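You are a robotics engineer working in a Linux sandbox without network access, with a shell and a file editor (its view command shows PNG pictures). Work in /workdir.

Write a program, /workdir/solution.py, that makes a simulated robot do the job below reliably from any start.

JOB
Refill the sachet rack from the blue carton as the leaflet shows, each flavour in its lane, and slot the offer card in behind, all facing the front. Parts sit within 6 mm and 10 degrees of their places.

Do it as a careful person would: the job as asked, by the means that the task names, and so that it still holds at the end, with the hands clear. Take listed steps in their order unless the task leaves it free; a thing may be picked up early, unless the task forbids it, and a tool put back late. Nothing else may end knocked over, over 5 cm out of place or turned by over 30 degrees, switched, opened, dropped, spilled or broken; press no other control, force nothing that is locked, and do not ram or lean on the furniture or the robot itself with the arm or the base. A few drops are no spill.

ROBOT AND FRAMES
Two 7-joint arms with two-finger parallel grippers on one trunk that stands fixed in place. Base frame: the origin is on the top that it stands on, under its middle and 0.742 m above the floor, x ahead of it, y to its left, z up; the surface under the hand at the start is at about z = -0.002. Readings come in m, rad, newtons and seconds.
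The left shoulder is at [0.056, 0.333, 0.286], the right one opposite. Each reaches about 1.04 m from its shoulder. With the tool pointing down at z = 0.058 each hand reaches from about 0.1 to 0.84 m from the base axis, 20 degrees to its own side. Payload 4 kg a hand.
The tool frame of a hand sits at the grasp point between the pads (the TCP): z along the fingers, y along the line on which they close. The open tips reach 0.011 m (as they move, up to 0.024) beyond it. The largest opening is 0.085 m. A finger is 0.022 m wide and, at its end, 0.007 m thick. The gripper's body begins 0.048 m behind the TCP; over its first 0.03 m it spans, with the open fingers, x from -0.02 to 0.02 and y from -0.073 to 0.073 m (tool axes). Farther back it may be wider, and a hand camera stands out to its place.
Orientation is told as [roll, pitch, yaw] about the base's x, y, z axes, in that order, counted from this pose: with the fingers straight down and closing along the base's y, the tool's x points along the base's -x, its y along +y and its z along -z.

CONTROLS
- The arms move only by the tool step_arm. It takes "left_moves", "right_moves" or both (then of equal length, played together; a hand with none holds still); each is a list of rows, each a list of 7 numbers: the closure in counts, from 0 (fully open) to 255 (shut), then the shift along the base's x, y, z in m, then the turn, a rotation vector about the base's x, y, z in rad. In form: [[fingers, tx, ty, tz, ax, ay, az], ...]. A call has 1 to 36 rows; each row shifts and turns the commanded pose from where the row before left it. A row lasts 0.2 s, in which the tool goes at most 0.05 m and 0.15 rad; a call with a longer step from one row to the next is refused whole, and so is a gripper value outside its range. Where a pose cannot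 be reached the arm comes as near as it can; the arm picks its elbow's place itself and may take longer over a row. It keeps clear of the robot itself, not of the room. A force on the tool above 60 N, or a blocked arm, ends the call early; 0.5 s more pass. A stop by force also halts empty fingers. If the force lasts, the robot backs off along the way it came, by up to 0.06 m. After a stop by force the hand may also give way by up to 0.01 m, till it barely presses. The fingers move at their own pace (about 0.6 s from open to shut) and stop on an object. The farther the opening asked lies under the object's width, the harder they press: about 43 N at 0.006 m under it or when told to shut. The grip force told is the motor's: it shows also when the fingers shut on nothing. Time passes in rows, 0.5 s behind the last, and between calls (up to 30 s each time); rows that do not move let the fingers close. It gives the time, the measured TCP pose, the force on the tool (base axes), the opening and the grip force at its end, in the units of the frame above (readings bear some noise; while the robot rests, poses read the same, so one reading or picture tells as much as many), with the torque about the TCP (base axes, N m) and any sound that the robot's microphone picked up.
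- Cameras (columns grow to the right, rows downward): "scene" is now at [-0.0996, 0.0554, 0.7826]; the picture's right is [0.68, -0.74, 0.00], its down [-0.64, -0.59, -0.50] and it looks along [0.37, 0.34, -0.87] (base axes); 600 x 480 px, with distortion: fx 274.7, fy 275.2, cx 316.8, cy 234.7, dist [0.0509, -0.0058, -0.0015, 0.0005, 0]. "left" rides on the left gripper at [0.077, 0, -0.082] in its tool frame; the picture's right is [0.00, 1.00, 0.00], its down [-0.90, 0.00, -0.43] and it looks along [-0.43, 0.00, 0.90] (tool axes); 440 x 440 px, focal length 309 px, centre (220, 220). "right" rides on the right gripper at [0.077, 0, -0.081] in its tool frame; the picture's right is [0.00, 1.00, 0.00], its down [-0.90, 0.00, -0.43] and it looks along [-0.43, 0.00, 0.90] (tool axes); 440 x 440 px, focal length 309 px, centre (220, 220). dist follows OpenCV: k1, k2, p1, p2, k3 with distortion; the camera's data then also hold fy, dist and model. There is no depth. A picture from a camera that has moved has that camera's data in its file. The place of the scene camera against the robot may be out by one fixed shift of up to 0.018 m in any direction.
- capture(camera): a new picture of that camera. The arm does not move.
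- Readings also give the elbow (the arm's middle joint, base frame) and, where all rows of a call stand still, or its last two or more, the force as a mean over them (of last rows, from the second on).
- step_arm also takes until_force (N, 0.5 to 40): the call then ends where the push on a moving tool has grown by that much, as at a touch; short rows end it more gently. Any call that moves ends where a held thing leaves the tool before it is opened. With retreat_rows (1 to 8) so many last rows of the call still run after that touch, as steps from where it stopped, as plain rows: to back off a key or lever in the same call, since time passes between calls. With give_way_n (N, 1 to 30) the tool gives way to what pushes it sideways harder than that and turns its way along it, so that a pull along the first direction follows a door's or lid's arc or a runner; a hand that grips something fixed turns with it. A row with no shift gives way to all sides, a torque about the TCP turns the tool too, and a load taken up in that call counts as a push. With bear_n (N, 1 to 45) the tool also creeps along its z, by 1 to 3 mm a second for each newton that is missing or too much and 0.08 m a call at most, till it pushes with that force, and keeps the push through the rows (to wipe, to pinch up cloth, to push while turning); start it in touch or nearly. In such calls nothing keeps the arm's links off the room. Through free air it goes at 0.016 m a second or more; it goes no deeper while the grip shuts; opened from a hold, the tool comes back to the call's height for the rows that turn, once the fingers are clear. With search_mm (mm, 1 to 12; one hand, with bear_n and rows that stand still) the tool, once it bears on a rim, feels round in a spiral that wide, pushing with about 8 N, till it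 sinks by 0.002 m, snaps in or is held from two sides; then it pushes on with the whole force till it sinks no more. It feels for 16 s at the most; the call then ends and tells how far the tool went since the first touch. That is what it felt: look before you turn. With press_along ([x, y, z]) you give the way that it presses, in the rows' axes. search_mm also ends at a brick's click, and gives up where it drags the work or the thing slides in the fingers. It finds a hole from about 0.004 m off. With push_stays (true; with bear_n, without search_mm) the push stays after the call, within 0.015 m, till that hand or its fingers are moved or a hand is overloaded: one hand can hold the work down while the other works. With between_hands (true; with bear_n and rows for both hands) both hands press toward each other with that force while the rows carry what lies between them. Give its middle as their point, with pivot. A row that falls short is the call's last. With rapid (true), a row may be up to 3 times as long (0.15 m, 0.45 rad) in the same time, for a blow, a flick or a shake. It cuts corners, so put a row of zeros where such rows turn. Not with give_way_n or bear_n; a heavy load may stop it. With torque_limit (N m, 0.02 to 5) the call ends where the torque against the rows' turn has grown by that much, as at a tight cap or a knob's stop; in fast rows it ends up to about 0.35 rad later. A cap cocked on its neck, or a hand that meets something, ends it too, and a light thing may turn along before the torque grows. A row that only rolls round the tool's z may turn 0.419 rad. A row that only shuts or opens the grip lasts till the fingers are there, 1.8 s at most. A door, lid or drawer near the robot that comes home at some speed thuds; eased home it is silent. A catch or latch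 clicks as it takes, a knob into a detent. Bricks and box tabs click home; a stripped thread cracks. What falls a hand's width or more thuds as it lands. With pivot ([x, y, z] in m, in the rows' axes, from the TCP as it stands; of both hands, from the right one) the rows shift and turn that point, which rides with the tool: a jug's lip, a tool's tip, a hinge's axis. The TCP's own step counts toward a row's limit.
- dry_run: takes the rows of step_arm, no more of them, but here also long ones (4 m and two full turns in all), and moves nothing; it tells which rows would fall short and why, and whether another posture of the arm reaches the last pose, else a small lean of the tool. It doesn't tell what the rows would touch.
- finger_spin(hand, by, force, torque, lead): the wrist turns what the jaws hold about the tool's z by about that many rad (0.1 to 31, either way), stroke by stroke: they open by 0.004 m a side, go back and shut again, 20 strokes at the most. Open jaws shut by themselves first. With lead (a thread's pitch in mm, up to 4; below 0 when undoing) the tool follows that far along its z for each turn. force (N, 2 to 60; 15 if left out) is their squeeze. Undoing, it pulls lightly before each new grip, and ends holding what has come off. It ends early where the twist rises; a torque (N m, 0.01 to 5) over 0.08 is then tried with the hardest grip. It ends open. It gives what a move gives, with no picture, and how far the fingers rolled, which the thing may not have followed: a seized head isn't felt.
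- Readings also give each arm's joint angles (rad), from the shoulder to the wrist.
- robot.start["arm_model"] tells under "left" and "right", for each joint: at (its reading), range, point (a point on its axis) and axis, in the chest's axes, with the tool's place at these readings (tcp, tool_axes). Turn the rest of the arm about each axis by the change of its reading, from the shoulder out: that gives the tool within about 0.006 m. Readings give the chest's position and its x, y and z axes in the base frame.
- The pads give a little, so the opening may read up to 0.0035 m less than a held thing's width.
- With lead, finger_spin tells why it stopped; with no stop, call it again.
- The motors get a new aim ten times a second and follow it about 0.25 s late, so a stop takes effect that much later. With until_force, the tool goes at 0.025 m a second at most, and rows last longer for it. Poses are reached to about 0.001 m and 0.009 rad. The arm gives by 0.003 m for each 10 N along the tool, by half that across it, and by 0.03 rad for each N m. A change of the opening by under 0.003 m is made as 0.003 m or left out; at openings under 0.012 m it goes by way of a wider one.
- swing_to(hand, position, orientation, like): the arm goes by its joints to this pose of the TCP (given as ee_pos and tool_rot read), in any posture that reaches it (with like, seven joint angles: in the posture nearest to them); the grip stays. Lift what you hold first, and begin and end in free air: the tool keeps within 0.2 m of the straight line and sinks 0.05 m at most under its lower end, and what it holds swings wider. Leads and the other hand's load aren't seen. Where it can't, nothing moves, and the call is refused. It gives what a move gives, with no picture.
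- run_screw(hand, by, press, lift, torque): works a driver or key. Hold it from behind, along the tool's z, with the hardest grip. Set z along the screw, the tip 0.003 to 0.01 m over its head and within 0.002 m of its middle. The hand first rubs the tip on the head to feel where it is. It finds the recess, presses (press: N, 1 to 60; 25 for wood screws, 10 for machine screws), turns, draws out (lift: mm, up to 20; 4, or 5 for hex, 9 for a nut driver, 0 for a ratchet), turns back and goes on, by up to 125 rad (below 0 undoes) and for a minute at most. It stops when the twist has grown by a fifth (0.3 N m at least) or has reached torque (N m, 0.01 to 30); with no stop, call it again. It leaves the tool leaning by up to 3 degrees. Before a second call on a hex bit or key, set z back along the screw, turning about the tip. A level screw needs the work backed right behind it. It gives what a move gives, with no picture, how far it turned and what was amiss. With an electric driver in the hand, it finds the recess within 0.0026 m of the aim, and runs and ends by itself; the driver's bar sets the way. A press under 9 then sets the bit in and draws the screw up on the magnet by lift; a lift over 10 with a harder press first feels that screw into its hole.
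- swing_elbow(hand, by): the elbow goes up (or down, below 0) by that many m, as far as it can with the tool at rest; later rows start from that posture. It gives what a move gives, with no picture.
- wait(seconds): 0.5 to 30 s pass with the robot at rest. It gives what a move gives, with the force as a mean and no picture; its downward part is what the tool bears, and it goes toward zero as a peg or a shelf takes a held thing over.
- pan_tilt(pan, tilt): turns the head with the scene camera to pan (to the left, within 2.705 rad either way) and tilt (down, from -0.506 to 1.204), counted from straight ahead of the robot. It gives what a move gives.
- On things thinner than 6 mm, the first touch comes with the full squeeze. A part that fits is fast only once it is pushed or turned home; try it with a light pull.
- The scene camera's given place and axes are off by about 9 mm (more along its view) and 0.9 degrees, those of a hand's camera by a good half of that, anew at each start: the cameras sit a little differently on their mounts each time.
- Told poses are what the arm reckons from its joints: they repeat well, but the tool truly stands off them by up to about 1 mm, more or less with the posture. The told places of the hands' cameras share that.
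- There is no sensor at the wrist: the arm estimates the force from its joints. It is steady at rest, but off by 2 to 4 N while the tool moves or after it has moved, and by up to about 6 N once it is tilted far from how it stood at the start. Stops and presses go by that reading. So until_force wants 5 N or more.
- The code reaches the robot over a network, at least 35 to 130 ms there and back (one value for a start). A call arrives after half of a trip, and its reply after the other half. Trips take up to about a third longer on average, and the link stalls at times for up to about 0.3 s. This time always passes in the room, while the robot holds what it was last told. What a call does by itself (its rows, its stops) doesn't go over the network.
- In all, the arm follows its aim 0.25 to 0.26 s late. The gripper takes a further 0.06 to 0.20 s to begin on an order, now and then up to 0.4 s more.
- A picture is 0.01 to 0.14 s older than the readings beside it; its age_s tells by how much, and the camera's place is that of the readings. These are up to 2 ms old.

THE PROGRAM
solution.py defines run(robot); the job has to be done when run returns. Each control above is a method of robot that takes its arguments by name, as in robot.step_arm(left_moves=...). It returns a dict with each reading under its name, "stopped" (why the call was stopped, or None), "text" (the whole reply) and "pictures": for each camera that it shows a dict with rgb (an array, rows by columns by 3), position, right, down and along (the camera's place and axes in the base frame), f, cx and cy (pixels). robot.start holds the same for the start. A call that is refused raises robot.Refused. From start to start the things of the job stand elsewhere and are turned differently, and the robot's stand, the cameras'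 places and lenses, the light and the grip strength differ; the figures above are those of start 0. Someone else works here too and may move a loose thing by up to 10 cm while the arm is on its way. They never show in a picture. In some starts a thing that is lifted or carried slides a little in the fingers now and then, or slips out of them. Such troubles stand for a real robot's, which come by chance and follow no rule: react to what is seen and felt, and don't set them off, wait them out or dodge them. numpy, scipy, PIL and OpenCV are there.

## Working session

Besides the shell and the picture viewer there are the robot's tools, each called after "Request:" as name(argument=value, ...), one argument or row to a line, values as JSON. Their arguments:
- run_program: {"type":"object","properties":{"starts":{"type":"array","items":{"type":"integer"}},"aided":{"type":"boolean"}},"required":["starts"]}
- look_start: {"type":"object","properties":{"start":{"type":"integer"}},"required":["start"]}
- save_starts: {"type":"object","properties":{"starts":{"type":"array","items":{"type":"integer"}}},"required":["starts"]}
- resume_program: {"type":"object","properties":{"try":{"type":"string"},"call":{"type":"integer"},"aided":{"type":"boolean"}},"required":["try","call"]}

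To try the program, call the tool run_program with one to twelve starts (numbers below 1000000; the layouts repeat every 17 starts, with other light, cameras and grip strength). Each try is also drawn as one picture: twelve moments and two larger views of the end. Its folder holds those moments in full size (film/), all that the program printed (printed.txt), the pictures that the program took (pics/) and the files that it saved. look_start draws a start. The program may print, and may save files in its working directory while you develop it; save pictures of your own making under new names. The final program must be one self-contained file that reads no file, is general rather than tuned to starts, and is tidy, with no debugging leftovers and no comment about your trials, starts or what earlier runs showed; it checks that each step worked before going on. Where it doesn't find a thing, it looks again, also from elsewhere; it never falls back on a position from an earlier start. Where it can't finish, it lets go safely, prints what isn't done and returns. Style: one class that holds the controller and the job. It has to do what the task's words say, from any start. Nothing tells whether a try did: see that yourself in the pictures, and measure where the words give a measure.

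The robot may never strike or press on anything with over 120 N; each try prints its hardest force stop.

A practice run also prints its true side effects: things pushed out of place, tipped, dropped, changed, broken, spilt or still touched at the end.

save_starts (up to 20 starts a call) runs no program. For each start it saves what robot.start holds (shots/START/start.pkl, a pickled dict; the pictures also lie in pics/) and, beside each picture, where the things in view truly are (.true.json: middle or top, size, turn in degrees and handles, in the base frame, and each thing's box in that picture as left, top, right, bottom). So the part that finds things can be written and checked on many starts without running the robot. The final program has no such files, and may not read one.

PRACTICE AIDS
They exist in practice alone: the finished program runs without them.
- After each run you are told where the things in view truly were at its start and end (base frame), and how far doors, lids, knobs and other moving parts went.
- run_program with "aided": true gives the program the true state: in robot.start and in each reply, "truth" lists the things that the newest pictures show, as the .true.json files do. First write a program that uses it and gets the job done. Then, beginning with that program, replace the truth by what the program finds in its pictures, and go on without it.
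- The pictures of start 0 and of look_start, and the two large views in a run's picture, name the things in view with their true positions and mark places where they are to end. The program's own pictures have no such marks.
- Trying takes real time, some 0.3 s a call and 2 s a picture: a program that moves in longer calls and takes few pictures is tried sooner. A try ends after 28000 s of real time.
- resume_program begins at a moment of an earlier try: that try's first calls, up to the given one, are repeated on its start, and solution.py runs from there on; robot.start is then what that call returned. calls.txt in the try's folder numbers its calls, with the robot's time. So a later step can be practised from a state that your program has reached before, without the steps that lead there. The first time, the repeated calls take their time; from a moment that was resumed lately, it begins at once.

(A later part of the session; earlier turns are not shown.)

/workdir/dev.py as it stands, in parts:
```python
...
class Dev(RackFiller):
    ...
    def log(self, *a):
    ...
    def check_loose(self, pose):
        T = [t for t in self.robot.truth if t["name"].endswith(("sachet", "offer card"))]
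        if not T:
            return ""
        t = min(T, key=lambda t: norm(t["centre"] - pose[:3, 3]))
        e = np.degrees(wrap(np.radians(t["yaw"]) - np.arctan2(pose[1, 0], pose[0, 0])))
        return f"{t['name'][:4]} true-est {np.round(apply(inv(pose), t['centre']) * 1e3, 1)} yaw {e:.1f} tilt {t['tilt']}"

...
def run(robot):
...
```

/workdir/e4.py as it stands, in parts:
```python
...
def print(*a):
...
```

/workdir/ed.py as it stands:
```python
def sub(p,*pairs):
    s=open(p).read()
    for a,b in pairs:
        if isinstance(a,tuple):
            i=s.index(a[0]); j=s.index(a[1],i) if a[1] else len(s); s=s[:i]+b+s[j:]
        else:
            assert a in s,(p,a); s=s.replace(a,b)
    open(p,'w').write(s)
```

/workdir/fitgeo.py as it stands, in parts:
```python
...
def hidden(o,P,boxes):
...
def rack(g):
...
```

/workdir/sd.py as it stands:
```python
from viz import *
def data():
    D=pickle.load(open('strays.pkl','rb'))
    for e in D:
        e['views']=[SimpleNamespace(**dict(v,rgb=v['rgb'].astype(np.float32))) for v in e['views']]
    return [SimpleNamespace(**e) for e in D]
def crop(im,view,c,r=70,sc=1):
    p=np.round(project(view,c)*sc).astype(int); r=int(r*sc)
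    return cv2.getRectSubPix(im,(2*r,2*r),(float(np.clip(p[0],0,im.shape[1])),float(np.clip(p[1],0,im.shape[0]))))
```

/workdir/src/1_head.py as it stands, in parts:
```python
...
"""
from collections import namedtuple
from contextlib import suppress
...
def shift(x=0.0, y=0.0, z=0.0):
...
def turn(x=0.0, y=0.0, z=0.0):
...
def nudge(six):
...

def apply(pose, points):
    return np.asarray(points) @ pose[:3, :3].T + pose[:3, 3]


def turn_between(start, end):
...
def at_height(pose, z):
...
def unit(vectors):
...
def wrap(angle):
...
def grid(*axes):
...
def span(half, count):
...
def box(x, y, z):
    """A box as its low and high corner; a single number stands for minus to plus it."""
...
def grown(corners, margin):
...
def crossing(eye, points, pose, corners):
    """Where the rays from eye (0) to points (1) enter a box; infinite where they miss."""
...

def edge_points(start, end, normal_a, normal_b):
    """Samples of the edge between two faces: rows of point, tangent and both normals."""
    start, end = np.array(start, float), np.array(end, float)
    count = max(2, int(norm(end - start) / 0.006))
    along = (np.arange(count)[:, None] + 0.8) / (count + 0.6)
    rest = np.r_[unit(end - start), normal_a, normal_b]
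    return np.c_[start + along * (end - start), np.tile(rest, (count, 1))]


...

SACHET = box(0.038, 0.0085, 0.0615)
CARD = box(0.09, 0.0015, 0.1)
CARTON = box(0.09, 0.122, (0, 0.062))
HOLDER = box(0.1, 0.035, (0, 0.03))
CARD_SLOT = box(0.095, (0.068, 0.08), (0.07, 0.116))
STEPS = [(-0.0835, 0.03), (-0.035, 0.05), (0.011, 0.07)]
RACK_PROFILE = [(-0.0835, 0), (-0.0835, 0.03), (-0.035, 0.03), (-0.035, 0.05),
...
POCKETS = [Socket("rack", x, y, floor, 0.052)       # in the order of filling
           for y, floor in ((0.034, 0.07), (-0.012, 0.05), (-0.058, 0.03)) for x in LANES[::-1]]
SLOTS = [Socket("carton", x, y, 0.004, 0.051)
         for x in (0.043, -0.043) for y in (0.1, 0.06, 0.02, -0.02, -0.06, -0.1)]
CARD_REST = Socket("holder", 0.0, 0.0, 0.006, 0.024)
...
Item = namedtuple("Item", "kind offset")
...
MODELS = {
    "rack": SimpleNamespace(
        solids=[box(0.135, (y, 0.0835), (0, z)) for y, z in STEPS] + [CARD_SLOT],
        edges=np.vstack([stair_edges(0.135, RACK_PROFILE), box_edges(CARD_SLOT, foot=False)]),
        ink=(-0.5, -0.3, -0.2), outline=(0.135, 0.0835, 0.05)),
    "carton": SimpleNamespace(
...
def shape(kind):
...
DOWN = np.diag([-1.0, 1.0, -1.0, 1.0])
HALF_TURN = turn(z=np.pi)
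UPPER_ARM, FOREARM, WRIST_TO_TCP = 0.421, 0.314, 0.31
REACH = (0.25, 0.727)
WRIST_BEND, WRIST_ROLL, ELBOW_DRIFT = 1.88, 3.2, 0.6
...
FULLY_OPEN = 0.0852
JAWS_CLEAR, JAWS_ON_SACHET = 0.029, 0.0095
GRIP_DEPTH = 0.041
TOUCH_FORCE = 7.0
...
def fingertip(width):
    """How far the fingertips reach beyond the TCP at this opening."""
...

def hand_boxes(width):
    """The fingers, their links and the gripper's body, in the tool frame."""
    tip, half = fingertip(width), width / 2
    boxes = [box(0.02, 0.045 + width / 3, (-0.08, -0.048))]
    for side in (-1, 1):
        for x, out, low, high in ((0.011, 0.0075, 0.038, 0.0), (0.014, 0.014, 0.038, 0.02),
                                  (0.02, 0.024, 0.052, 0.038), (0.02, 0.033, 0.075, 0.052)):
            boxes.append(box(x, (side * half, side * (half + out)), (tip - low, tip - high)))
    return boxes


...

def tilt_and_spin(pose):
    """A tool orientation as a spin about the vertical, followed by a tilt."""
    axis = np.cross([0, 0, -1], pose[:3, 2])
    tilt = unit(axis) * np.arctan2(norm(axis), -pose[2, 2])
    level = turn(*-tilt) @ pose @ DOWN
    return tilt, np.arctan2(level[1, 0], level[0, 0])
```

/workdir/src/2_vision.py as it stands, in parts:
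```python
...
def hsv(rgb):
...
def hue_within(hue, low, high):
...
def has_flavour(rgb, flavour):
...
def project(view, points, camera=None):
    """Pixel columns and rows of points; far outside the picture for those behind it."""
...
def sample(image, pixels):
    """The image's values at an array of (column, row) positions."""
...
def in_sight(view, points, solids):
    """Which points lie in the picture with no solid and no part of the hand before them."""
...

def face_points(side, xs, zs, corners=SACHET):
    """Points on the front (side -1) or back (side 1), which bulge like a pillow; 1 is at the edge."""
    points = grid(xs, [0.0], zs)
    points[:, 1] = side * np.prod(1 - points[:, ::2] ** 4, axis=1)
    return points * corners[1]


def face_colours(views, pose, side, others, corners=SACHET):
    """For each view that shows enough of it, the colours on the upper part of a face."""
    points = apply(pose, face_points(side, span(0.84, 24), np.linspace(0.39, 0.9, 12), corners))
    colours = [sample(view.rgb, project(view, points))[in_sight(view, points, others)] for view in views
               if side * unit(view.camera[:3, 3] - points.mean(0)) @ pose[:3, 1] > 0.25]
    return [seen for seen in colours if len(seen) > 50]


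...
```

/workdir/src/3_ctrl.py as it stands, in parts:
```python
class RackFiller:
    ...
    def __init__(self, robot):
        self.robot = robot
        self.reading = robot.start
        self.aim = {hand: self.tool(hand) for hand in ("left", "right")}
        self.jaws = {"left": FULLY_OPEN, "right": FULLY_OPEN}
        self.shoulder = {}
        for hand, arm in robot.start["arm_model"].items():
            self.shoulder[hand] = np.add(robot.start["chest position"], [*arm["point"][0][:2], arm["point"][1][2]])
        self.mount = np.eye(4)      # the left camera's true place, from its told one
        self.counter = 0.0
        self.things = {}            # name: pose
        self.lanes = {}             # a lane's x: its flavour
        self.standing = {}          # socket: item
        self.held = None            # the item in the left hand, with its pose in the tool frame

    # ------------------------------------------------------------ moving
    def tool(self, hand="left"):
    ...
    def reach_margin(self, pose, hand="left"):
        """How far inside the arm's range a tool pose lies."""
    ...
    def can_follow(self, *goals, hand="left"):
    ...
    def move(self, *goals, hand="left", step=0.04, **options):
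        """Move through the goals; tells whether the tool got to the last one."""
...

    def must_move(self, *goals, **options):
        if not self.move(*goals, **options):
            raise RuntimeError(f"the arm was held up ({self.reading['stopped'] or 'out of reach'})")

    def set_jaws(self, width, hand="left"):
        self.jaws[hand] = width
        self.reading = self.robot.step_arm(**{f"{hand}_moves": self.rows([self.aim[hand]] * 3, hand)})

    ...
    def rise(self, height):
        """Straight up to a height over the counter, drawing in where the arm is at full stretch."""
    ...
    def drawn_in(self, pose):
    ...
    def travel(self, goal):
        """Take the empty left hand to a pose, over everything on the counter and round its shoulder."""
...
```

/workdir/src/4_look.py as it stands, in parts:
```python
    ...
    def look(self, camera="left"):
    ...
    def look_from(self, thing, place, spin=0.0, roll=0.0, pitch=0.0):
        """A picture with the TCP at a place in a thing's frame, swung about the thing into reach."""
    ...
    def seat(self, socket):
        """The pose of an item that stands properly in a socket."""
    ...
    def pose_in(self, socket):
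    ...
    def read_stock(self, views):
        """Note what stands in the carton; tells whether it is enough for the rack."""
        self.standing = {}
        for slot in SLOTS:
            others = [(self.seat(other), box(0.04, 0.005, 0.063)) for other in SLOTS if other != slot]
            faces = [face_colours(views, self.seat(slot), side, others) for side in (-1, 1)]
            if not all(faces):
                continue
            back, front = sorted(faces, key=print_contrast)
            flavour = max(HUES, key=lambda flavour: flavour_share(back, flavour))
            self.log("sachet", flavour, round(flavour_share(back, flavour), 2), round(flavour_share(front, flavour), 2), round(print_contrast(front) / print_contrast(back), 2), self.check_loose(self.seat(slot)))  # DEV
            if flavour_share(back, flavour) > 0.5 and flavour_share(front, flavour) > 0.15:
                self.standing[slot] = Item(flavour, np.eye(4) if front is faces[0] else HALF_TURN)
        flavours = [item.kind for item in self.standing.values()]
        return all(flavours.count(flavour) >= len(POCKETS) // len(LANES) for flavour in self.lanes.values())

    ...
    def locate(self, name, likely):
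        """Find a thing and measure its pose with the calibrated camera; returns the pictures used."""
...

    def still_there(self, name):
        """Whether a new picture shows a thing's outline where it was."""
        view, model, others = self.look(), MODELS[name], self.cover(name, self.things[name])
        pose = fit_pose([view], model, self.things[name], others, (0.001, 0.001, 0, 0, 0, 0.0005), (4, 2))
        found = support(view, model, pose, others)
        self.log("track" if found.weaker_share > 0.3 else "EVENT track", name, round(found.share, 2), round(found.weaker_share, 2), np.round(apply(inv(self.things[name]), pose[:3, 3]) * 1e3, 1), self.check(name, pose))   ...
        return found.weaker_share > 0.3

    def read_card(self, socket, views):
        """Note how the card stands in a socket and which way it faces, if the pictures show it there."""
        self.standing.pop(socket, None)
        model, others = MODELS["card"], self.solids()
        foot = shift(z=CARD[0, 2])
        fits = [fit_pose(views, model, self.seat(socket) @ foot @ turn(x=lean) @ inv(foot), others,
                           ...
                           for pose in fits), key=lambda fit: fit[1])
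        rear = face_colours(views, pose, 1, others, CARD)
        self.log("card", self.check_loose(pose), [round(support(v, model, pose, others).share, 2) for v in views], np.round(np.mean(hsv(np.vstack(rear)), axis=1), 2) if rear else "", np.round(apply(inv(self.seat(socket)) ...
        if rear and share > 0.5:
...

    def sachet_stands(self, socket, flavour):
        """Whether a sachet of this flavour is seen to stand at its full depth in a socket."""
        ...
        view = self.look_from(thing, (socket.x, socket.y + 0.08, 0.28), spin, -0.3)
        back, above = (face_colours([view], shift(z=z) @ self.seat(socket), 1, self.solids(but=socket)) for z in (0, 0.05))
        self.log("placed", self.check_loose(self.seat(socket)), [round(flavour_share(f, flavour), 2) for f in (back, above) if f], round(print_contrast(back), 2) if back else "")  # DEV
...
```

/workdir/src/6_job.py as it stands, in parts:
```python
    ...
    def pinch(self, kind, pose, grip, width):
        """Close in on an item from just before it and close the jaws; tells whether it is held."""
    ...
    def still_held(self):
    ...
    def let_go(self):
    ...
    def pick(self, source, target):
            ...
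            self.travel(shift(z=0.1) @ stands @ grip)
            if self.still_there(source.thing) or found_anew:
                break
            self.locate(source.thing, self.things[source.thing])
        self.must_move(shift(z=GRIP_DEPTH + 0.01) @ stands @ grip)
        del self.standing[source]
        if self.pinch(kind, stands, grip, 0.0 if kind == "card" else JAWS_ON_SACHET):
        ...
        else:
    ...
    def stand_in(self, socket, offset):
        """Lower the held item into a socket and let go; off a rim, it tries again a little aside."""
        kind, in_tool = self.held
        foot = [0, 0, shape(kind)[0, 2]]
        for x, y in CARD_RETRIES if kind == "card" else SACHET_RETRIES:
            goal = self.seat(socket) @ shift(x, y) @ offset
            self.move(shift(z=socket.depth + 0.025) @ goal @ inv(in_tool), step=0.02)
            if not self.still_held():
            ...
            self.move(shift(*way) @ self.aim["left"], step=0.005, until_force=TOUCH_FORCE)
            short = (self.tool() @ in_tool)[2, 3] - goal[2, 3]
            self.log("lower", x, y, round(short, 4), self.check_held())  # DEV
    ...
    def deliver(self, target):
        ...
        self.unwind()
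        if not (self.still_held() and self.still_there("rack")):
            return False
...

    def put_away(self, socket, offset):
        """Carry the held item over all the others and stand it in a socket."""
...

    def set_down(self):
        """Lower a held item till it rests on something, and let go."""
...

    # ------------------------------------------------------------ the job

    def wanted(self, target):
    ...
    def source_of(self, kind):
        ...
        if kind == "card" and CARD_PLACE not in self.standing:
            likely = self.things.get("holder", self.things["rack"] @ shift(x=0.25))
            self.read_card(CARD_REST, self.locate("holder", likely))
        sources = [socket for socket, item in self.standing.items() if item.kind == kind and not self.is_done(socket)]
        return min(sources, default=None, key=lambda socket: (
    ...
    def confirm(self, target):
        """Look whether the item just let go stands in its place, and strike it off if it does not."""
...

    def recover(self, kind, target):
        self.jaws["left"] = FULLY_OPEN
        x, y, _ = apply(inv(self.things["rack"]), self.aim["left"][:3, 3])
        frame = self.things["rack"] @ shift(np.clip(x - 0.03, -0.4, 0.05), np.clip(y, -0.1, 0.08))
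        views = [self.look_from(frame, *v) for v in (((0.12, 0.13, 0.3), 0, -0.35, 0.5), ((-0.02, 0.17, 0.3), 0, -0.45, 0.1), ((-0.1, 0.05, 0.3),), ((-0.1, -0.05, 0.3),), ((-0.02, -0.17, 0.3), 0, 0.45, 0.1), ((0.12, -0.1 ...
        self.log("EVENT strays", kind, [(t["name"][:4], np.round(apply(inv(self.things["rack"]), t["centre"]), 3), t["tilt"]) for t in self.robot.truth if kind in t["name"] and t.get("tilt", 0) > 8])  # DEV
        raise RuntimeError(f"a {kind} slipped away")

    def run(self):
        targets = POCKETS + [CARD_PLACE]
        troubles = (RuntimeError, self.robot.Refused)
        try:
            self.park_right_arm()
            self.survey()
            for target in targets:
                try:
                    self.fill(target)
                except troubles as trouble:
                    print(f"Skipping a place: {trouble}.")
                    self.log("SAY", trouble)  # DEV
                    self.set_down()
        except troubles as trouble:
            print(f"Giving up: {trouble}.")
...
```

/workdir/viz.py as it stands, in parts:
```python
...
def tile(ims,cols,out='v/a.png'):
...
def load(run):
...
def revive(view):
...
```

View /workdir/v/a.png

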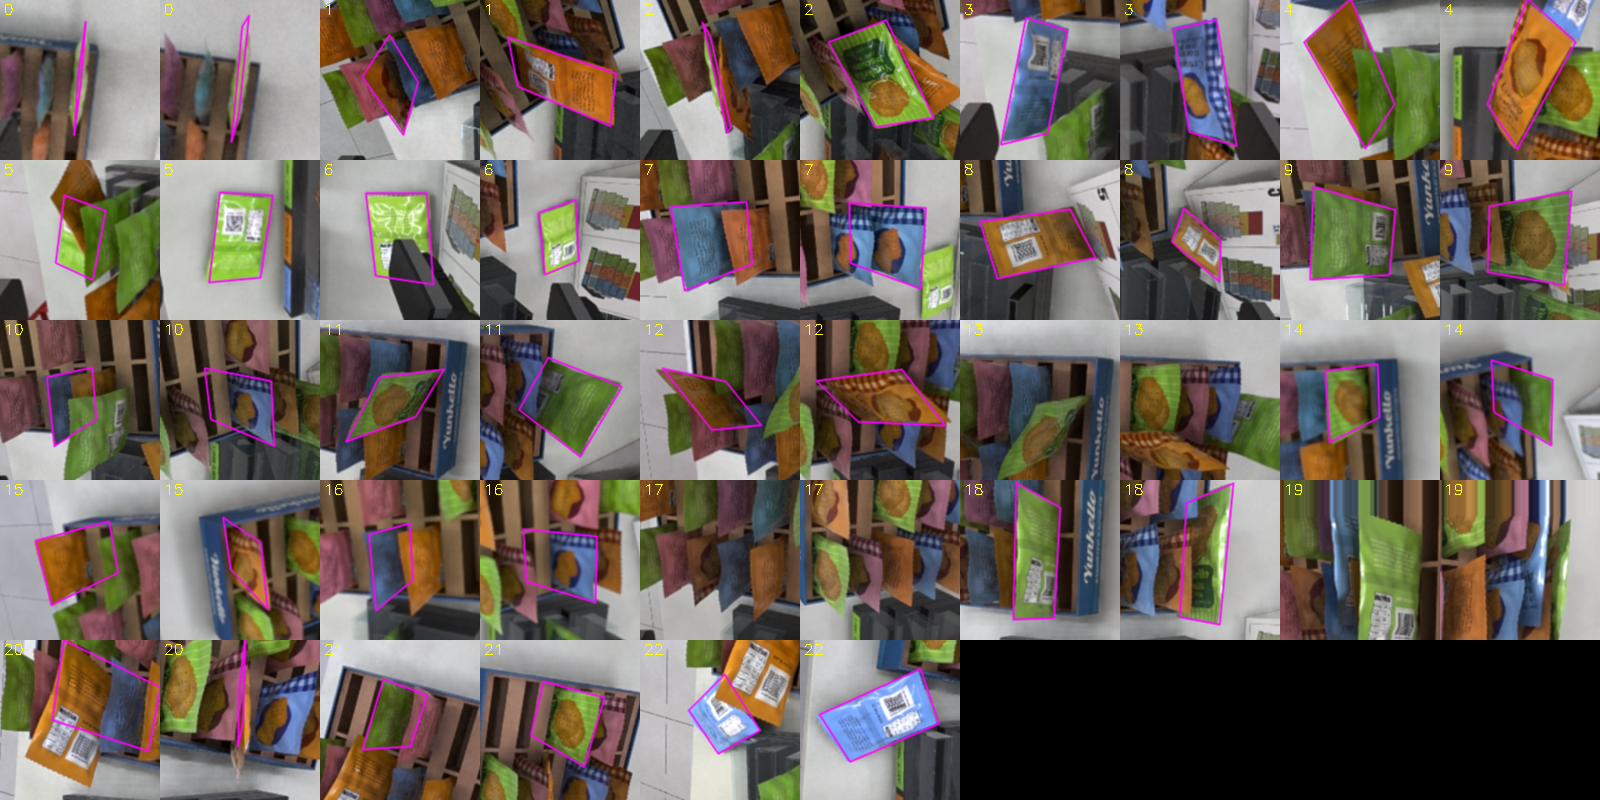

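```bash
cd /workdir && python3 - <<'E'
from ed import sub
sub('src/2_vision.py',
(('def face_points(',None),'''def face_points(side, flat, corners=SACHET):
    """Points on the front (side -1) or back (side 1), which bulge; flat holds x and z, 1 at the edge."""
    return np.c_[flat[:, 0], side * np.prod(1 - flat ** 4, axis=1), flat[:, 1]] * corners[1]


def face_colours(views, pose, side, others, corners=SACHET):
    """For each view that shows enough of it, the colours on a face's upper part, masked where hidden."""
    points = apply(pose, face_points(side, grid(span(0.84, 24), np.linspace(0.39, 0.9, 12)), corners))
    colours = [np.ma.array(sample(view.rgb, project(view, points)),
                           mask=np.repeat(~in_sight(view, points, others), 3)) for view in views
               if side * unit(view.camera[:3, 3] - points.mean(0)) @ pose[:3, 1] > 0.25]
    return [seen for seen in colours if seen[:, 0].count() > 50]


def visible(*colours):
    return np.vstack([seen.compressed().reshape(-1, 3) for seen in colours])


def flavour_share(colours, flavour):
    return has_flavour(visible(*colours), flavour).mean()


def print_contrast(colours):
    """High on a sachet's front, which pictures a cracker, and low on its plain back."""
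    return np.mean([np.ma.log((seen[:, 0] + 0.03) / (seen[:, 1] + 0.03)).std() for seen in colours])


def print_pattern(colours):
    """What several pictures of a face have in common, whatever the light on it."""
    logs = np.ma.log(np.ma.stack(colours) + 0.05)
    logs -= 0.6 * logs.mean(2, keepdims=True)
    return np.ma.median(logs - logs.mean(2, keepdims=True).mean(1, keepdims=True), axis=0)


def sachet_evidence(view, flavour, solids, lookalikes):
    """Per pixel: how much its colour speaks for a stray sachet, and how far off the known things are."""
    hue, saturation, value = hsv(view.rgb)
    baked = hue_within(hue, 8, 58) & (saturation > 0.6) & (value > 0.2)
    own = has_flavour(view.rgb, flavour) & (baked if flavour == "corn" else saturation * value > 0.08)
    disc = cv2.getStructuringElement(cv2.MORPH_ELLIPSE, (25, 25))
    enclosed = cv2.morphologyEx(own.astype(np.uint8), cv2.MORPH_CLOSE, disc) > 0
    pixels = grid(*(np.arange(0.5, size, 2) for size in own.shape))[:, ::-1]
    rays = apply(view.camera, unit(np.c_[(pixels - view.centre) / view.focal, np.ones(len(pixels))]))

    def distance(boxes):
        nearest = np.min([crossing(view.camera[:3, 3], rays, *solid) for solid in boxes], axis=0)
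        halved = np.minimum(nearest, 9).reshape(len(own) // 2, -1)
        return cv2.resize(halved, own.shape[::-1], interpolation=cv2.INTER_NEAREST)

    depth = distance(solids + view.hand)
    explained = distance(lookalikes) < np.minimum(depth + 0.005, 9)
    vote = np.select([own & ~explained, own, enclosed, baked], [1, 0, -0.15, -0.4], -1)
    return np.dstack([vote, depth]).astype(np.float32)


def votes(view, evidence, points):
    vote, depth = np.moveaxis(sample(evidence, project(view, points)), -1, 0)
    return vote * (norm(points - view.camera[:3, 3], axis=-1) < depth)


def fit_stray(views, evidence, seeds, counter):
    """The pose, searched from the seed points, in which a sachet covers most evidence; and that score."""
    random = np.random.default_rng(0)
    flat = 2 * ((np.arange(144)[:, None] + 0.5) * (89 / 144, 1 / 144) % 1) - 1
    surface, along_x, along_z = (np.vstack([face_points(side, flat + step) for side in (-1, 1)])
                                 for step in ((0, 0), (1e-4, 0), (0, 1e-4)))
    areas = np.cross(along_z - surface, along_x - surface) * np.sign(surface[:, 1:2])
    areas /= abs(areas[:, 1]).sum() / 2

    def scores(places, turns):
        points = surface @ turns.transpose(0, 2, 1) + places[:, None]
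        total = -20 * np.maximum(counter - 0.002 - points[..., 2].min(1), 0)
        for view, seen in zip(views, evidence):
            facing = np.einsum("ki,kij->kj", unit(view.camera[:3, 3] - places), turns) @ areas.T
            total += (np.maximum(facing, 0) * votes(view, seen, points)).sum(1) / len(views)
        return total

    places, turns = random.choice(seeds, 4000), Rotation.from_quat(random.normal(size=(4000, 4))).as_matrix()
    for spread in np.geomspace(1, 0.04, 16):
        best = np.argsort(-scores(places, turns))[:int(8 + 90 * spread)]
        parents = np.resize(best, 800)
        noise = random.normal(size=(800, 6)) * spread * (np.arange(800) >= len(best))[:, None]
        places = places[parents] + 0.01 * noise[:, :3]
        turns = turns[parents] @ Rotation.from_rotvec(noise[:, 3:] * (0.2, 0.4, 0.3)).as_matrix()
    final = scores(places, turns)
    pose = shift(*places[final.argmax()])
    pose[:3, :3] = turns[final.argmax()]
    return pose, final.max()


'''))
sub('src/3_ctrl.py',('''        self.standing = {} ''','''        self.prints = {}            # flavour: the patterns on its front and back
        self.standing = {} '''))
sub('src/4_look.py',('hsv(np.vstack(rear))','hsv(visible(*rear))'),
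('''        self.standing = {}
        for slot in SLOTS:''','''        self.standing = {}
        fronts, backs = defaultdict(list), defaultdict(list)
        for slot in SLOTS:'''),
('''        flavours = [item.kind''','''                fronts[flavour] += front
                backs[flavour] += back
        flavours = [item.kind'''),
('''            faces = [face_colours(views, self.seat(slot), side, others) for side in (-1, 1)]
''','''            faces = [face_colours(views, self.seat(slot) @ facing, others) for facing in FACINGS]
'''),
('''        flavours = [item.kind''','''        self.prints = {flavour: (print_pattern(fronts[flavour]), print_pattern(backs[flavour])) for flavour in fronts}
        flavours = [item.kind'''),
('face_colours(views, pose, 1, others, CARD)','face_colours(views, pose @ HALF_TURN, others, CARD)'),
('shift(z=z) @ self.seat(socket), 1, self','shift(z=z) @ self.seat(socket) @ HALF_TURN, self'))
sub('src/2_vision.py',
('''def face_colours(views, pose, side, others, corners=SACHET):
    """For each view that shows enough of it, the colours on a face's upper part, masked where hidden."""''','''def face_colours(views, pose, others, corners=SACHET):
    """For each view that shows enough of it, the colours on the front's upper part, masked where hidden."""'''),
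('face_points(side, grid(span','face_points(-1, grid(span'),
('if side * unit(view.camera[:3, 3] - points.mean(0)) @ pose[:3, 1] > 0.25]','if unit(points.mean(0) - view.camera[:3, 3]) @ pose[:3, 1] > 0.25]'))
sub('src/1_head.py',('import namedtuple','import defaultdict, namedtuple'),('HALF_TURN = turn(z=np.pi)\n',''),
('SACHET = box(','HALF_TURN = turn(z=np.pi)\nFACINGS = (np.eye(4), HALF_TURN)\nSACHET = box('))
open('src/5_stray.py','w').write('''    def stray_views(self, frame):
        """Pictures from all round a level frame on the counter, kept off the wall behind the rack."""
        x, y, _ = apply(inv(self.things["rack"]), frame[:3, 3])
        centre = apply(self.things["rack"], [min(x, 0.08), np.clip(y, -0.15, 0.1), 0])
        frame = shift(*centre - frame[:3, 3]) @ frame
        return [self.look_from(frame, *vantage) for vantage in (
            ((0.1, 0.13, 0.3), 0, -0.35, 0.4), ((-0.04, 0.17, 0.3), 0, -0.5), ((-0.1, 0.03, 0.3),),
            ((-0.04, -0.17, 0.3), 0, 0.5), ((0.1, -0.08, 0.3), 0, 0.2, 0.4))]

    def spot_stray(self, views, flavour):
        """The pose of a sachet that is not accounted for, but for half turns; None if there is none."""
        solids = [(pose, corners * (1, 0.6, 1) if corners is SACHET else corners) for pose, corners in self.solids()]
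        lookalikes = [(self.things["rack"], LABELS)]
        for socket, item in self.standing.items():
            if item.kind in (flavour, "card"):
                lookalikes.append((self.pose_in(socket), grown(shape(item.kind), 0.003)))
            elif flavour == "corn":
                lookalikes.append((self.pose_in(socket), CRACKER))
        if "holder" in self.things:
            lookalikes.append((self.things["holder"], grown(HOLDER, 0.003)))
        evidence = [sachet_evidence(view, flavour, solids, lookalikes) for view in views]
        cells = apply(self.things["rack"], grid(np.arange(-0.55, 0.35, 0.01), span(0.35, 71), np.arange(0.008, 0.22, 0.01)))
        backing = sum(votes(view, seen, cells) for view, seen in zip(views, evidence))
        pose, score = fit_stray(views, evidence, cells[np.argsort(-backing)[:300]], self.counter)
        self.log("EVENT stray", flavour, round(score, 2), np.round(apply(inv(self.things["rack"]), pose[:3, 3]), 3), self.check_loose(pose))  # DEV
        return pose if score > 0.05 else None

    def right_way_round(self, views, flavour, pose):
        """Of the four poses with this outline, the one whose faces look like the flavour's."""
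        def mismatch(trial):
            faces = [face_colours(views, trial @ facing, self.solids()) for facing in FACINGS]
            errors = [abs(print_pattern(face) - known).sum(1).compressed()
                      for face, known in zip(faces, self.prints[flavour]) if face]
            return np.concatenate(errors + [np.full(40, UNSEEN_MISMATCH)]).mean()

        trials = [pose @ upending @ facing for upending in (np.eye(4), turn(y=np.pi)) for facing in FACINGS]
        self.log("EVENT faces", np.round(sorted(map(mismatch, trials)), 2), self.check_loose(min(trials, key=mismatch)))  # DEV
        return min(trials, key=mismatch)

''')
sub('src/1_head.py',('CARD = box(','CRACKER = box(0.03, (-0.011, -0.006), (-0.008, 0.052))      # pictured on each front\nUNSEEN_MISMATCH = 0.6\nCARD = box('),
('STEPS = [','LABELS = box(0.135, (-0.086, -0.083), (0, 0.032))\nSTEPS = ['))
sub('dev.py',("yaw {e:.1f} tilt {t['tilt']}\"","yaw {e:.1f} tilt {t['tilt']}/{np.degrees(np.arccos(np.clip(pose[2, 2], -1, 1))):.0f}\""))
E
./build.sh lib; cat > loc.py <<'E'
from sd import *
import time
def one(n):
    e=D[n]; V=load(e.run[5:]); d0=revive(V[13]); d0.log=lambda *a:None
    k=[i for i,v in enumerate(V) if v.state['lanes']][0]
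    d0=revive(V[k]); d0.log=lambda *a:None; vs=V[k-9:k-5]
    for v in vs: v.camera=v.told@d0.mount
    assert d0.read_stock(vs)
    d=revive(e.views[-1]); d.prints=d0.prints; d.robot.truth=[e.t]; out=[]; d.log=lambda *a:out.append(a)
    p=d.spot_stray(e.views,e.kind)
    if p is not None: p=d.right_way_round(e.views,e.kind,p)
    print(n,e.kind,out[0][2],*out[-1][1:],flush=True); return p
if __name__=='__main__':
    from multiprocessing import Pool
    D=data(); P=Pool(2).map(one,range(len(D)),1); pickle.dump(P,open('P.pkl','wb'))
E
OMP_NUM_THREADS=1 python3 loc.py | sort -n | sed 's/  */ /g'
```

```text
0 lime 0.16 [0.27 0.44 0.46 0.48] lime true-est [ 1.9 -0.1 -1.5] yaw -2.4 tilt 52/53
1 corn 0.12 [0.51 0.71 0.81 0.91] corn true-est [-2.3 -0.9 -2.8] yaw 1.8 tilt 25/28
2 lime 0.22 [0.36 0.43 0.68 0.77] lime true-est [ 0.2 0. -0.1] yaw 2.2 tilt 74/74
3 sea salt 0.27 [0.45 0.55 0.61 0.74] sea true-est [0.7 0.4 0.6] yaw 2.5 tilt 68/70
4 corn 0.21 [0.43 0.48 0.54 0.55] corn true-est [ 1.6 -1.2 -0.5] yaw 179.4 tilt 58/121
5 lime 0.52 [0.39 0.63 0.72 0.89] lime true-est [-0.2 0.4 1.1] yaw -0.9 tilt 90/87
6 lime 0.42 [0.29 0.5 0.59 0.69] lime true-est [ 1.6 1. -1.4] yaw 0.8 tilt 90/91
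7 sea salt 0.09 [0.35 0.6 0.6 0.6 ] sea true-est [-2.4 -1.2 -3.2] yaw -0.8 tilt 0/2
8 corn 0.0 corn 0.0 [ 0.148 -0.199 0.183] corn true-est [-128.9 -286.4 289. ] yaw -148.3 tilt 135/145
9 lime 0.23 [0.26 0.43 0.46 0.53] lime true-est [ 0.3 -0.8 -2.6] yaw -0.3 tilt 6/7
10 sea salt 0.07 [0.31 0.6 0.6 0.62] sea true-est [3. 2.6 3.4] yaw -2.0 tilt 0/4
11 lime 0.25 [0.27 0.47 0.55 0.57] lime true-est [-0.2 1. -2.5] yaw -0.7 tilt 0/1
12 corn 0.18 [0.31 0.43 0.46 0.57] corn true-est [1.2 2.4 0.8] yaw 1.6 tilt 17/19
13 sea salt 0.02 sea salt 0.02 [0.299 0.056 0.025] sea true-est [-575.8 65.5 153. ] yaw 5.8 tilt 0/73
14 lime 0.14 [0.26 0.49 0.6 0.6 ] lime true-est [-1.7 1.6 -0.4] yaw 0.1 tilt 0/4
15 corn 0.2 [0.43 0.6 0.6 0.75] corn true-est [ 0.4 0.3 -1.5] yaw -2.0 tilt 0/2
16 sea salt 0.12 [0.29 0.6 0.6 0.65] sea true-est [-5.2 2.3 -1.6] yaw 0.9 tilt 0/5
17 corn 0.06 [0.25 0.37 0.6 0.6 ] corn true-est [-9.8 0.6 4.5] yaw -1.0 tilt 0/6
18 lime 0.22 [0.37 0.46 0.48 0.51] lime true-est [-1.5 0.9 1. ] yaw 0.9 tilt 93/92
19 sea salt 0.02 sea salt 0.02 [0.079 0.267 0.03 ] sea true-est [ 135.5 -111.7 -420.3] yaw -151.7 tilt 90/95
20 corn 0.18 [0.6 0.6 0.63 0.82] corn true-est [ 26.3 -3. -22.1] yaw -132.8 tilt 110/148
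21 lime 0.15 [0.29 0.47 0.6 0.6 ] lime true-est [ 1.3 1.8 -3.5] yaw 0.2 tilt 0/1
22 sea salt 0.53 [0.31 0.39 0.78 0.78] sea true-est [ 0.8 0.6 -0.6] yaw -1.4 tilt 114/113
```

```bash
cd /workdir && python3 - <<'E'
from ed import sub
sub('src/2_vision.py',
(('    def scores(places, turns):',None),'''    def scores(poses, strictness):
        points = surface @ poses[:, :3, :3].transpose(0, 2, 1) + poses[:, None, :3, 3]
        total = -20 * np.maximum(counter - 0.002 - points[..., 2].min(1), 0)
        for view, seen in zip(views, evidence):
            facing = np.einsum("ki,kij->kj", unit(view.camera[:3, 3] - poses[:, :3, 3]), poses[:, :3, :3]) @ areas.T
            vote = votes(view, seen, points)
            total += (np.maximum(facing, 0) * np.maximum(vote, strictness * vote)).sum(1) / len(views)
        return total

    poses = nudges(np.c_[random.choice(seeds, 4000), Rotation.from_quat(random.normal(size=(4000, 4))).as_rotvec()])
    best = scores(poses, 0.3)
    for spread in np.geomspace(1, 0.05, 20):
        kept = poses[np.argsort(-best)[:int(50 * spread)]]
        noise = random.normal(size=(800 // len(kept), 6)) * spread * (0.012, 0.008, 0.012, 0.2, 0.4, 0.3)
        trials = kept[:, None] @ nudges(np.vstack([np.zeros(6), noise]))
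        score = scores(trials.reshape(-1, 4, 4), 1 - 0.7 * spread).reshape(len(kept), -1)
        poses, best = trials[np.arange(len(kept)), score.argmax(1)], score.max(1)
    return poses[best.argmax()], best.max()


'''))
sub('src/1_head.py',('''def apply(pose''','''def nudges(sixes):
    return np.array([nudge(six) for six in sixes])


def apply(pose'''),
('''def edge_points(''','''def gaps(poses, corners, obstacle_pose, obstacle):
    """For a box at each of many poses, how far it is at least from another; below 0 where they may overlap."""
    def apart(relative, first, second):
        middle = relative[:, :3, :3] @ first.mean(0) + relative[:, :3, 3] - second.mean(0)
        return (abs(middle) - (abs(relative[:, :3, :3]) @ np.ptp(first, axis=0) + np.ptp(second, axis=0)) / 2).max(1)

    relative = inv(obstacle_pose) @ poses
    return np.maximum(apart(relative, corners, obstacle), apart(inv(relative), obstacle, corners))


def edge_points('''),
(('def hand_boxes(','    for side in'),'''def hand_boxes(width):
    """The wrist, the camera, the gripper's body, the fingers and their links, in the tool frame."""
    tip, half = fingertip(width), width / 2
    boxes = [box(0.05, 0.05, (-0.36, -0.16)), box(0.04, 0.045, (-0.16, -0.085)),
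             box((0.02, 0.105), 0.03, (-0.135, -0.083)), box(0.02, 0.045 + width / 3, (-0.085, -0.048))]
'''),
('''def tilt_and_spin(''','''def all_round_grips():
    """Pinches on a sachet from every side, by its faces and by its long edges: poses, opening, closing."""
    angles = np.arange(24) * np.pi / 12
    by_faces = [shift(x, 0, z) @ turn(y=angle)
                for x, z, angle in product((0, -0.022, 0.022), (0, -0.025, 0.025), angles)]
    by_edges = [shift(z=z) @ turn(x=angle) @ turn(z=np.pi / 2) @ shift(z=depth)
                for z, angle, depth in product((0.03, 0.01), angles, (0.005, 0))]
    for tips, opening, closing in ((by_faces, 0.034, JAWS_ON_SACHET), (by_edges, FULLY_OPEN, JAWS_ON_EDGES)):
        grips = [tip @ facing @ shift(z=-fingertip(closing)) for tip in tips for facing in FACINGS]
        yield np.array(grips), opening, closing


def clearance(poses, width, obstacles):
    """For each of many tool poses, the least gap between the hand and the obstacles."""
    return np.min([gaps(poses, part, *obstacle) for part in hand_boxes(width) for obstacle in obstacles], axis=0)


def tilt_and_spin('''),
('JAWS_CLEAR, JAWS_ON_SACHET = 0.029, 0.0095','JAWS_CLEAR, JAWS_ON_SACHET, JAWS_ON_EDGES = 0.029, 0.0095, 0.071'),
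('STEPS = [','''POCKET_WALLS = box(0.0435, 0.0125, (-0.0615, -0.0095))       # from a sachet's seat
COUNTER, WALL = box(2, 2, (-1, 0)), box(2, (0.42, 1), 1)     # from the rack, as is the next
LEAFLET_ZONE = box((-0.3, 0.4), (0.2, 0.5), (0, 0.27))
STEPS = ['''))
s=open('src/5_stray.py').read()
s=s.replace('''        solids = [(pose, corners * (1, 0.6, 1) if corners is SACHET else corners) for pose, corners in self.solids()]
''','').replace('flavour, solids, lookalikes','flavour, self.slim_solids(), lookalikes')
s='''    # ------------------------------------------------------------ finding a sachet that slipped

    def slim_solids(self):
        """The known solids, with the sachets as thin as they are at the top."""
        return [(pose, corners * (1, 0.6, 1) if corners is SACHET else corners) for pose, corners in self.solids()]

'''+s+'''    def find_stray(self, flavour):
        """Search under the hand, then along the counter, and measure the sachet from close by."""
        rack = self.things["rack"]
        under_hand = apply(inv(rack), self.aim["left"][:3, 3])[:2]
        for x, y in (under_hand, (-0.3, 0), (-0.15, 0.1), (-0.15, -0.15), (0.08, 0)):
            views = self.stray_views(rack @ shift(x, y))
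            for name in ("rack", "carton"):
                if not any(self.still_there(name, view) for view in views):
                    self.locate(name, self.things[name])
            pose = self.spot_stray(views, flavour)
            if pose is not None:
                local = inv(rack) @ pose
                yaw = np.arctan(-local[0, 1] / (local[1, 1] + 1e-9)) * norm(local[:2, 1])
                views += self.stray_views(rack @ shift(*local[:2, 3]) @ turn(z=yaw))
                pose = self.spot_stray(views, flavour)
            if pose is not None:
                return self.right_way_round(views, flavour, pose)
        raise RuntimeError(f"a {flavour} sachet slipped away and is nowhere to be seen")

'''
open('src/5_stray.py','w').write(s)
sub('src/4_look.py',('''    def still_there(self, name):
        """Whether a new picture shows a thing's outline where it was."""
        view, model, others = self.look(), MODELS''','''    def still_there(self, name, view):
        """Whether a picture shows a thing's outline where it was."""
        model, others = MODELS'''))
sub('src/6_job.py',('self.still_there(source.thing)','self.still_there(source.thing, self.look())'),('self.still_there("rack")','self.still_there("rack", self.look())'),
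('''        self.must_move(shift(z=GRIP_DEPTH + 0.01) @ stands @ grip)
''',''),
('''        kind, in_tool = self.held
        foot = [0, 0, shape(kind)[0, 2]]
''','''        kind, in_tool = self.held
        foot, seated = [0, 0, shape(kind)[0, 2]], self.seat(socket)[2, 3]
'''),
('self.move(shift(z=socket.depth + 0.025) @ goal @ inv(in_tool), step=0.02)','self.move(at_height(goal, seated + socket.depth + 0.025) @ inv(in_tool), step=0.02)'),
('(self.tool() @ in_tool)[2, 3] - goal[2, 3]','(self.tool() @ in_tool)[2, 3] - seated'),
(('    def put_away(','    def set_down('),'''    def high_route(self, start, end, grip, corners):
        """The tool's way for taking an item up, over all the others, to above another pose."""
        top = max((pose @ shift(z=solid[1, 2]))[2, 3] for pose, solid in self.solids())
        return [self.drawn_in(at_height(pose, top + 0.03 + norm(corners[1])) @ grip) for pose in (start, end)]

    def put_away(self, socket, offset):
        """Carry the held item over all the others and stand it in a socket."""
        kind, in_tool = self.held
        route = self.high_route(self.aim["left"] @ in_tool, self.seat(socket) @ offset, inv(in_tool), shape(kind))
        self.move(*route, step=0.03)
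        return self.still_held() and self.stand_in(socket, offset)

'''),
('''    # ------------------------------------------------------------ the job
''','''    def rescue_plans(self, pose, target):
        """Ways to take a stray sachet and stand it in a free socket without touching anything, best first."""
        rack = self.things["rack"]
        obstacles = (self.slim_solids() + [(rack, COUNTER), (rack, WALL)]
                     + [(self.seat(pocket), POCKET_WALLS) for pocket in POCKETS])

        def costs(tools, opening):
            room = np.minimum(*(clearance(tools @ shift(z=-back), opening, obstacles) for back in (0, 0.05)))
            leaflet = clearance(tools, opening, [(rack, LEAFLET_ZONE)])
            reach = np.array([self.reach_margin(tool) if gap > -0.003 else -1 for tool, gap in zip(tools, room)])
            cost = tools[:, 2, 2] - 150 * np.minimum(room, 0.005) - 20 * np.minimum(reach, 0.02) - 10 * np.minimum(leaflet, 0)
            return np.where(reach > 0, cost, np.inf)

        free = [socket for socket in SLOTS + POCKETS
                if socket not in self.standing and (socket in SLOTS or socket.y == target.y)]
        plans = []
        for grips, opening, closing in all_round_grips():
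            grips = grips[clearance(grips, opening, [(np.eye(4), SACHET)]) > 0.003]
            taking = costs(pose @ grips, opening) + 10 * norm((grips @ shift(z=fingertip(closing) - 0.005))[:, :2, 3], axis=1)
            grips, taking = grips[np.isfinite(taking)], taking[np.isfinite(taking)]
            for socket, facing, spare in product(free, FACINGS, (0.005, 0.028)):
                total = taking + costs(self.seat(socket) @ shift(z=spare) @ facing @ grips, opening) + 10 * spare
                total -= 0.3 * (socket == target and facing[0, 0] > 0)
                plans += [(cost, grip, opening, closing, socket, shift(z=spare) @ facing)
                          for cost, grip in zip(total, grips) if np.isfinite(cost)]
        return [plan[1:] for plan in sorted(plans, key=lambda plan: plan[0])]

    def rescue(self, flavour, pose, target):
        """Take up a stray sachet and stand it in a free socket."""
        plans = self.rescue_plans(pose, target)
        # Neighbours in the list tend to fail alike, so the steps through it grow.
        for grip, opening, closing, socket, offset in (plans[i * i] for i in range(int(len(plans) ** 0.5))):
            before = pose @ grip @ shift(z=-0.06)
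            overhead = self.drawn_in(at_height(before, self.counter + 0.33))
            route = self.high_route(pose, self.seat(socket) @ offset, grip, SACHET)
            if self.can_follow(overhead, before, pose @ grip, *route, self.seat(socket) @ offset @ grip):
                break
        else:
            raise RuntimeError(f"a {flavour} sachet lies where the hand cannot take it")
        self.log("EVENT plan", len(plans), opening, np.round(np.degrees(np.arccos([-(pose @ grip)[2, 2], -(offset @ grip)[2, 2]]))), np.round((grip @ shift(z=fingertip(closing)))[:3, 3], 3), socket[:3], offset[0, 0], offset[2, 3])  # DEV
        self.jaws["left"] = opening
        self.travel(overhead)
        if self.move(before, until_force=TOUCH_FORCE) and self.pinch(flavour, pose, grip, closing):
            self.move(shift(z=0.05) @ self.aim["left"], step=0.01)
            if self.still_held() and self.put_away(socket, offset):
                del self.standing[socket]
            self.set_down()
        else:
            self.let_go()
        self.rise(0.33)

    # ------------------------------------------------------------ the job
'''),
(('    def recover(','    def run('),'''    def recover(self, kind, target):
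        """Find an item that got away and see to it that it stands in a socket again."""
        self.jaws["left"] = FULLY_OPEN
        if kind == "card":
            self.confirm(target)
            return
        for _ in range(5):
            pose = self.find_stray(kind)
            for socket, facing in product(SLOTS + POCKETS, FACINGS):
                seat = self.seat(socket) @ facing
                top_off = apply(inv(seat) @ pose, [0, 0, 0.05]) - [0, 0, 0.05]
                if socket not in self.standing and norm(top_off) < 0.009 and norm(turn_between(seat, pose)) < 0.2:
                    self.log("EVENT stands", socket[:3], facing[0, 0])  # DEV
                    self.standing[socket] = Item(kind, facing)
                    return
            if "holder" not in self.things:
                self.find_card()
            self.rescue(kind, pose, target)
            self.jaws["left"] = FULLY_OPEN
        raise RuntimeError(f"a {kind} sachet could not be stood up again")

'''),
('''            likely = self.things.get("holder", self.things["rack"] @ shift(x=0.25))
            self.read_card(CARD_REST, self.locate("holder", likely))
''','''            self.find_card()
'''))
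sub('src/4_look.py',('''    def sachet_stands(''','''    def find_card(self):
        likely = self.things.get("holder", self.things["rack"] @ shift(x=0.25))
        self.read_card(CARD_REST, self.locate("holder", likely))

    def sachet_stands('''))
sub('src/3_ctrl.py',(('    def must_move(','    def set_jaws('),''))
sub('loc.py',('''    print(n,e.kind,out[0][2],*out[-1][1:],flush=True)''','''    msg=''
    if p is not None:
        tg=[q for q in POCKETS if q not in d.standing and d.lanes[q.x]==e.kind][0]
        t=time.time(); pl=d.rescue_plans(p,tg); msg=(len(pl),round(time.time()-t,1))
        if pl:
            grip,o,c,s,off=pl[0]; msg+=(o,np.round(np.degrees(np.arccos([-(p@grip)[2,2],-(off@grip)[2,2]]))),s.thing,s==tg,off[0,0],off[2,3])
    print(n,e.kind,out[0][2],*out[-1][1:],*msg,flush=True)'''))
E
./build.sh lib; OMP_NUM_THREADS=1 python3 loc.py | sort -n | sed 's/  */ /g'
```

```text
0 lime 0.16 [0.27 0.44 0.46 0.48] lime true-est [ 2.5 -0.2 0.3] yaw -2.1 tilt 52/55 41 1.7 0.034 [10. 45.] rack True 1.0 0.005
1 corn 0.12 [0.48 0.69 0.8 0.85] corn true-est [-1.5 -0.5 1.5] yaw -0.2 tilt 25/26 1022 2.1 0.0852 [16. 15.] rack False 1.0 0.005
2 lime 0.22 [0.38 0.43 0.67 0.76] lime true-est [-0.4 0. -0.5] yaw 2.0 tilt 74/74 52 2.4 0.0852 [47. 60.] carton False 1.0 0.028
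3 sea salt 0.27 [0.46 0.55 0.61 0.74] sea true-est [0.8 0.7 0.5] yaw 3.7 tilt 68/69 110 3.1 0.034 [ 6. 75.] rack True -1.0 0.005
4 corn 0.21 [0.43 0.47 0.54 0.56] corn true-est [ 1.4 -0.8 -1.6] yaw 178.8 tilt 58/120 0 3.5
5 lime 0.53 [0.39 0.63 0.72 0.88] lime true-est [0. 0.8 0.8] yaw -1.5 tilt 90/87 31 3.2 0.0852 [ 4. 90.] rack True -1.0 0.005
6 lime 0.42 [0.29 0.5 0.58 0.68] lime true-est [ 1.3 0.6 -1.4] yaw 0.7 tilt 90/93 106 1.9 0.0852 [48. 45.] carton False 1.0 0.005
7 sea salt 0.09 [0.36 0.6 0.6 0.6 ] sea true-est [-1.9 0.1 -4. ] yaw 0.2 tilt 0/3 1983 3.6 0.0852 [17. 15.] rack True 1.0 0.005
8 corn 0.14 [0.42 0.46 0.68 0.78] corn true-est [ 3.2 -2.4 0.7] yaw 173.3 tilt 135/140 0 1.5
9 lime 0.23 [0.26 0.43 0.45 0.52] lime true-est [ 0.3 -1. -2.4] yaw -0.3 tilt 6/7 1801 3.3 0.034 [7. 0.] rack True 1.0 0.028
10 sea salt 0.07 [0.26 0.59 0.6 0.6 ] sea true-est [1.5 2.7 1.8] yaw -1.1 tilt 0/3 333 2.8 0.034 [3. 0.] rack True 1.0 0.028
11 lime 0.25 [0.27 0.47 0.55 0.58] lime true-est [-0.3 1. -3. ] yaw -0.3 tilt 0/1 1484 2.5 0.034 [1. 0.] rack True 1.0 0.005
12 corn 0.18 [0.35 0.42 0.44 0.54] corn true-est [ 0.6 2.4 -0.5] yaw 3.5 tilt 17/18 1822 3.8 0.0852 [ 4. 15.] rack True 1.0 0.005
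13 sea salt 0.05 sea salt 0.05 [-0.203 -0.028 0.07 ] sea true-est [-97.1 -23.3 -5. ] yaw 5.8 tilt 0/171
14 lime 0.14 [0.26 0.49 0.6 0.6 ] lime true-est [-1.5 1.5 -0.3] yaw -0.4 tilt 0/4 667 2.0 0.0852 [4. 0.] carton False 1.0 0.005
15 corn 0.2 [0.45 0.6 0.6 0.74] corn true-est [ 0.5 0.8 -1.8] yaw -1.2 tilt 0/4 952 2.9 0.034 [4. 0.] rack True 1.0 0.028
16 sea salt 0.13 [0.32 0.6 0.6 0.63] sea true-est [-5.9 1.8 -2.4] yaw 0.3 tilt 0/9 687 3.5 0.034 [ 7. 15.] carton False 1.0 0.005
17 corn 0.06 [0.26 0.37 0.6 0.6 ] corn true-est [-9.9 0.1 5.1] yaw -0.8 tilt 0/6 40 1.6 0.034 [6. 0.] rack True 1.0 0.005
18 lime 0.23 [0.37 0.46 0.48 0.51] lime true-est [-1.2 1. 0.9] yaw 0.2 tilt 93/93 6 2.1 0.034 [33. 60.] rack False -1.0 0.005
19 sea salt 0.04 sea salt 0.04 [-0.183 -0.112 0.035] sea true-est [-53.9 -92. -93.6] yaw -170.8 tilt 90/91
20 corn 0.22 [0.65 0.84 0.9 0.99] corn true-est [-1.6 2.1 -1.5] yaw -3.1 tilt 110/109 0 2.4
21 lime 0.15 [0.29 0.48 0.6 0.6 ] lime true-est [ 1.2 2.5 -2. ] yaw 1.1 tilt 0/1 1054 3.3 0.0852 [1. 0.] rack True 1.0 0.005
22 sea salt 0.53 [0.31 0.39 0.78 0.78] sea true-est [ 1.4 1.1 -0.5] yaw -1.4 tilt 114/113 249 3.4 0.0852 [54. 60.] rack False -1.0 0.005
```

```bash
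cd /workdir && cat > t12.py <<'E'
from sd import *
D=data(); P=pickle.load(open('P.pkl','rb'))
def rect(views,pose,others):
    pts=apply(pose,face_points(-1,grid(span(0.9,24),span(0.93,40))))
    return [(np.ma.array(sample(v.rgb,project(v,pts)),mask=np.repeat(~in_sight(v,pts,others),3)),unit(pts.mean(0)-v.camera[:3,3])@pose[:3,1]) for v in views if unit(pts.mean(0)-v.camera[:3,3])@pose[:3,1]>0.2]
def pic(c):
    if not c: return np.zeros((120,72,3),np.uint8)
    m=np.ma.median(np.ma.stack([a for a,_ in c]),axis=0).filled(0).reshape(24,40,3).transpose(1,0,2)[::-1]
    return cv2.resize(np.clip(m*220,0,255).astype(np.uint8)[...,::-1],(72,120))
ims=[];R=[]
for n,(e,p) in enumerate(zip(D,P)):
    if p is None: continue
    V=load(e.run[5:]); k=[i for i,v in enumerate(V) if v.state['lanes']][0]; d0=revive(V[k]); vs=V[k-9:k-5]
    for v in vs: v.camera=v.told@d0.mount
    T=[sum((rect(vs,d0.pose_in(s)@f,[(a,c*(1.05,.6,1.03) if c is SACHET else c) for a,c in d0.solids(but=s)]) for s,i in d0.standing.items() if i.kind==e.kind),[]) for f in FACINGS]
    d=revive(e.views[-1])
    tr=[p@u@f for u in (np.eye(4),turn(y=np.pi)) for f in FACINGS]
    p=min(tr,key=lambda q:abs(wrap(np.arctan2(q[1,0],q[0,0])-np.radians(e.t['yaw'])))+abs(np.arccos(q[2,2])-np.radians(e.t['tilt']))) if n in (4,8) else p
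    F=[rect(e.views,p@f,d.slim_solids()) for f in FACINGS]
    R.append((n,e.kind,T,F))
    if n in (0,1,2,3,4,8,12,15,18,20,22,6):
        im=np.hstack([pic(c) for c in T+F]+[np.zeros((120,10,3),np.uint8)]); cv2.putText(im,str(n),(3,114),0,.5,(0,255,255)); ims.append(im)
tile(ims,4); pickle.dump(R,open('R.pkl','wb'))
E
python3 t12.py
```

```text
(no output)
```

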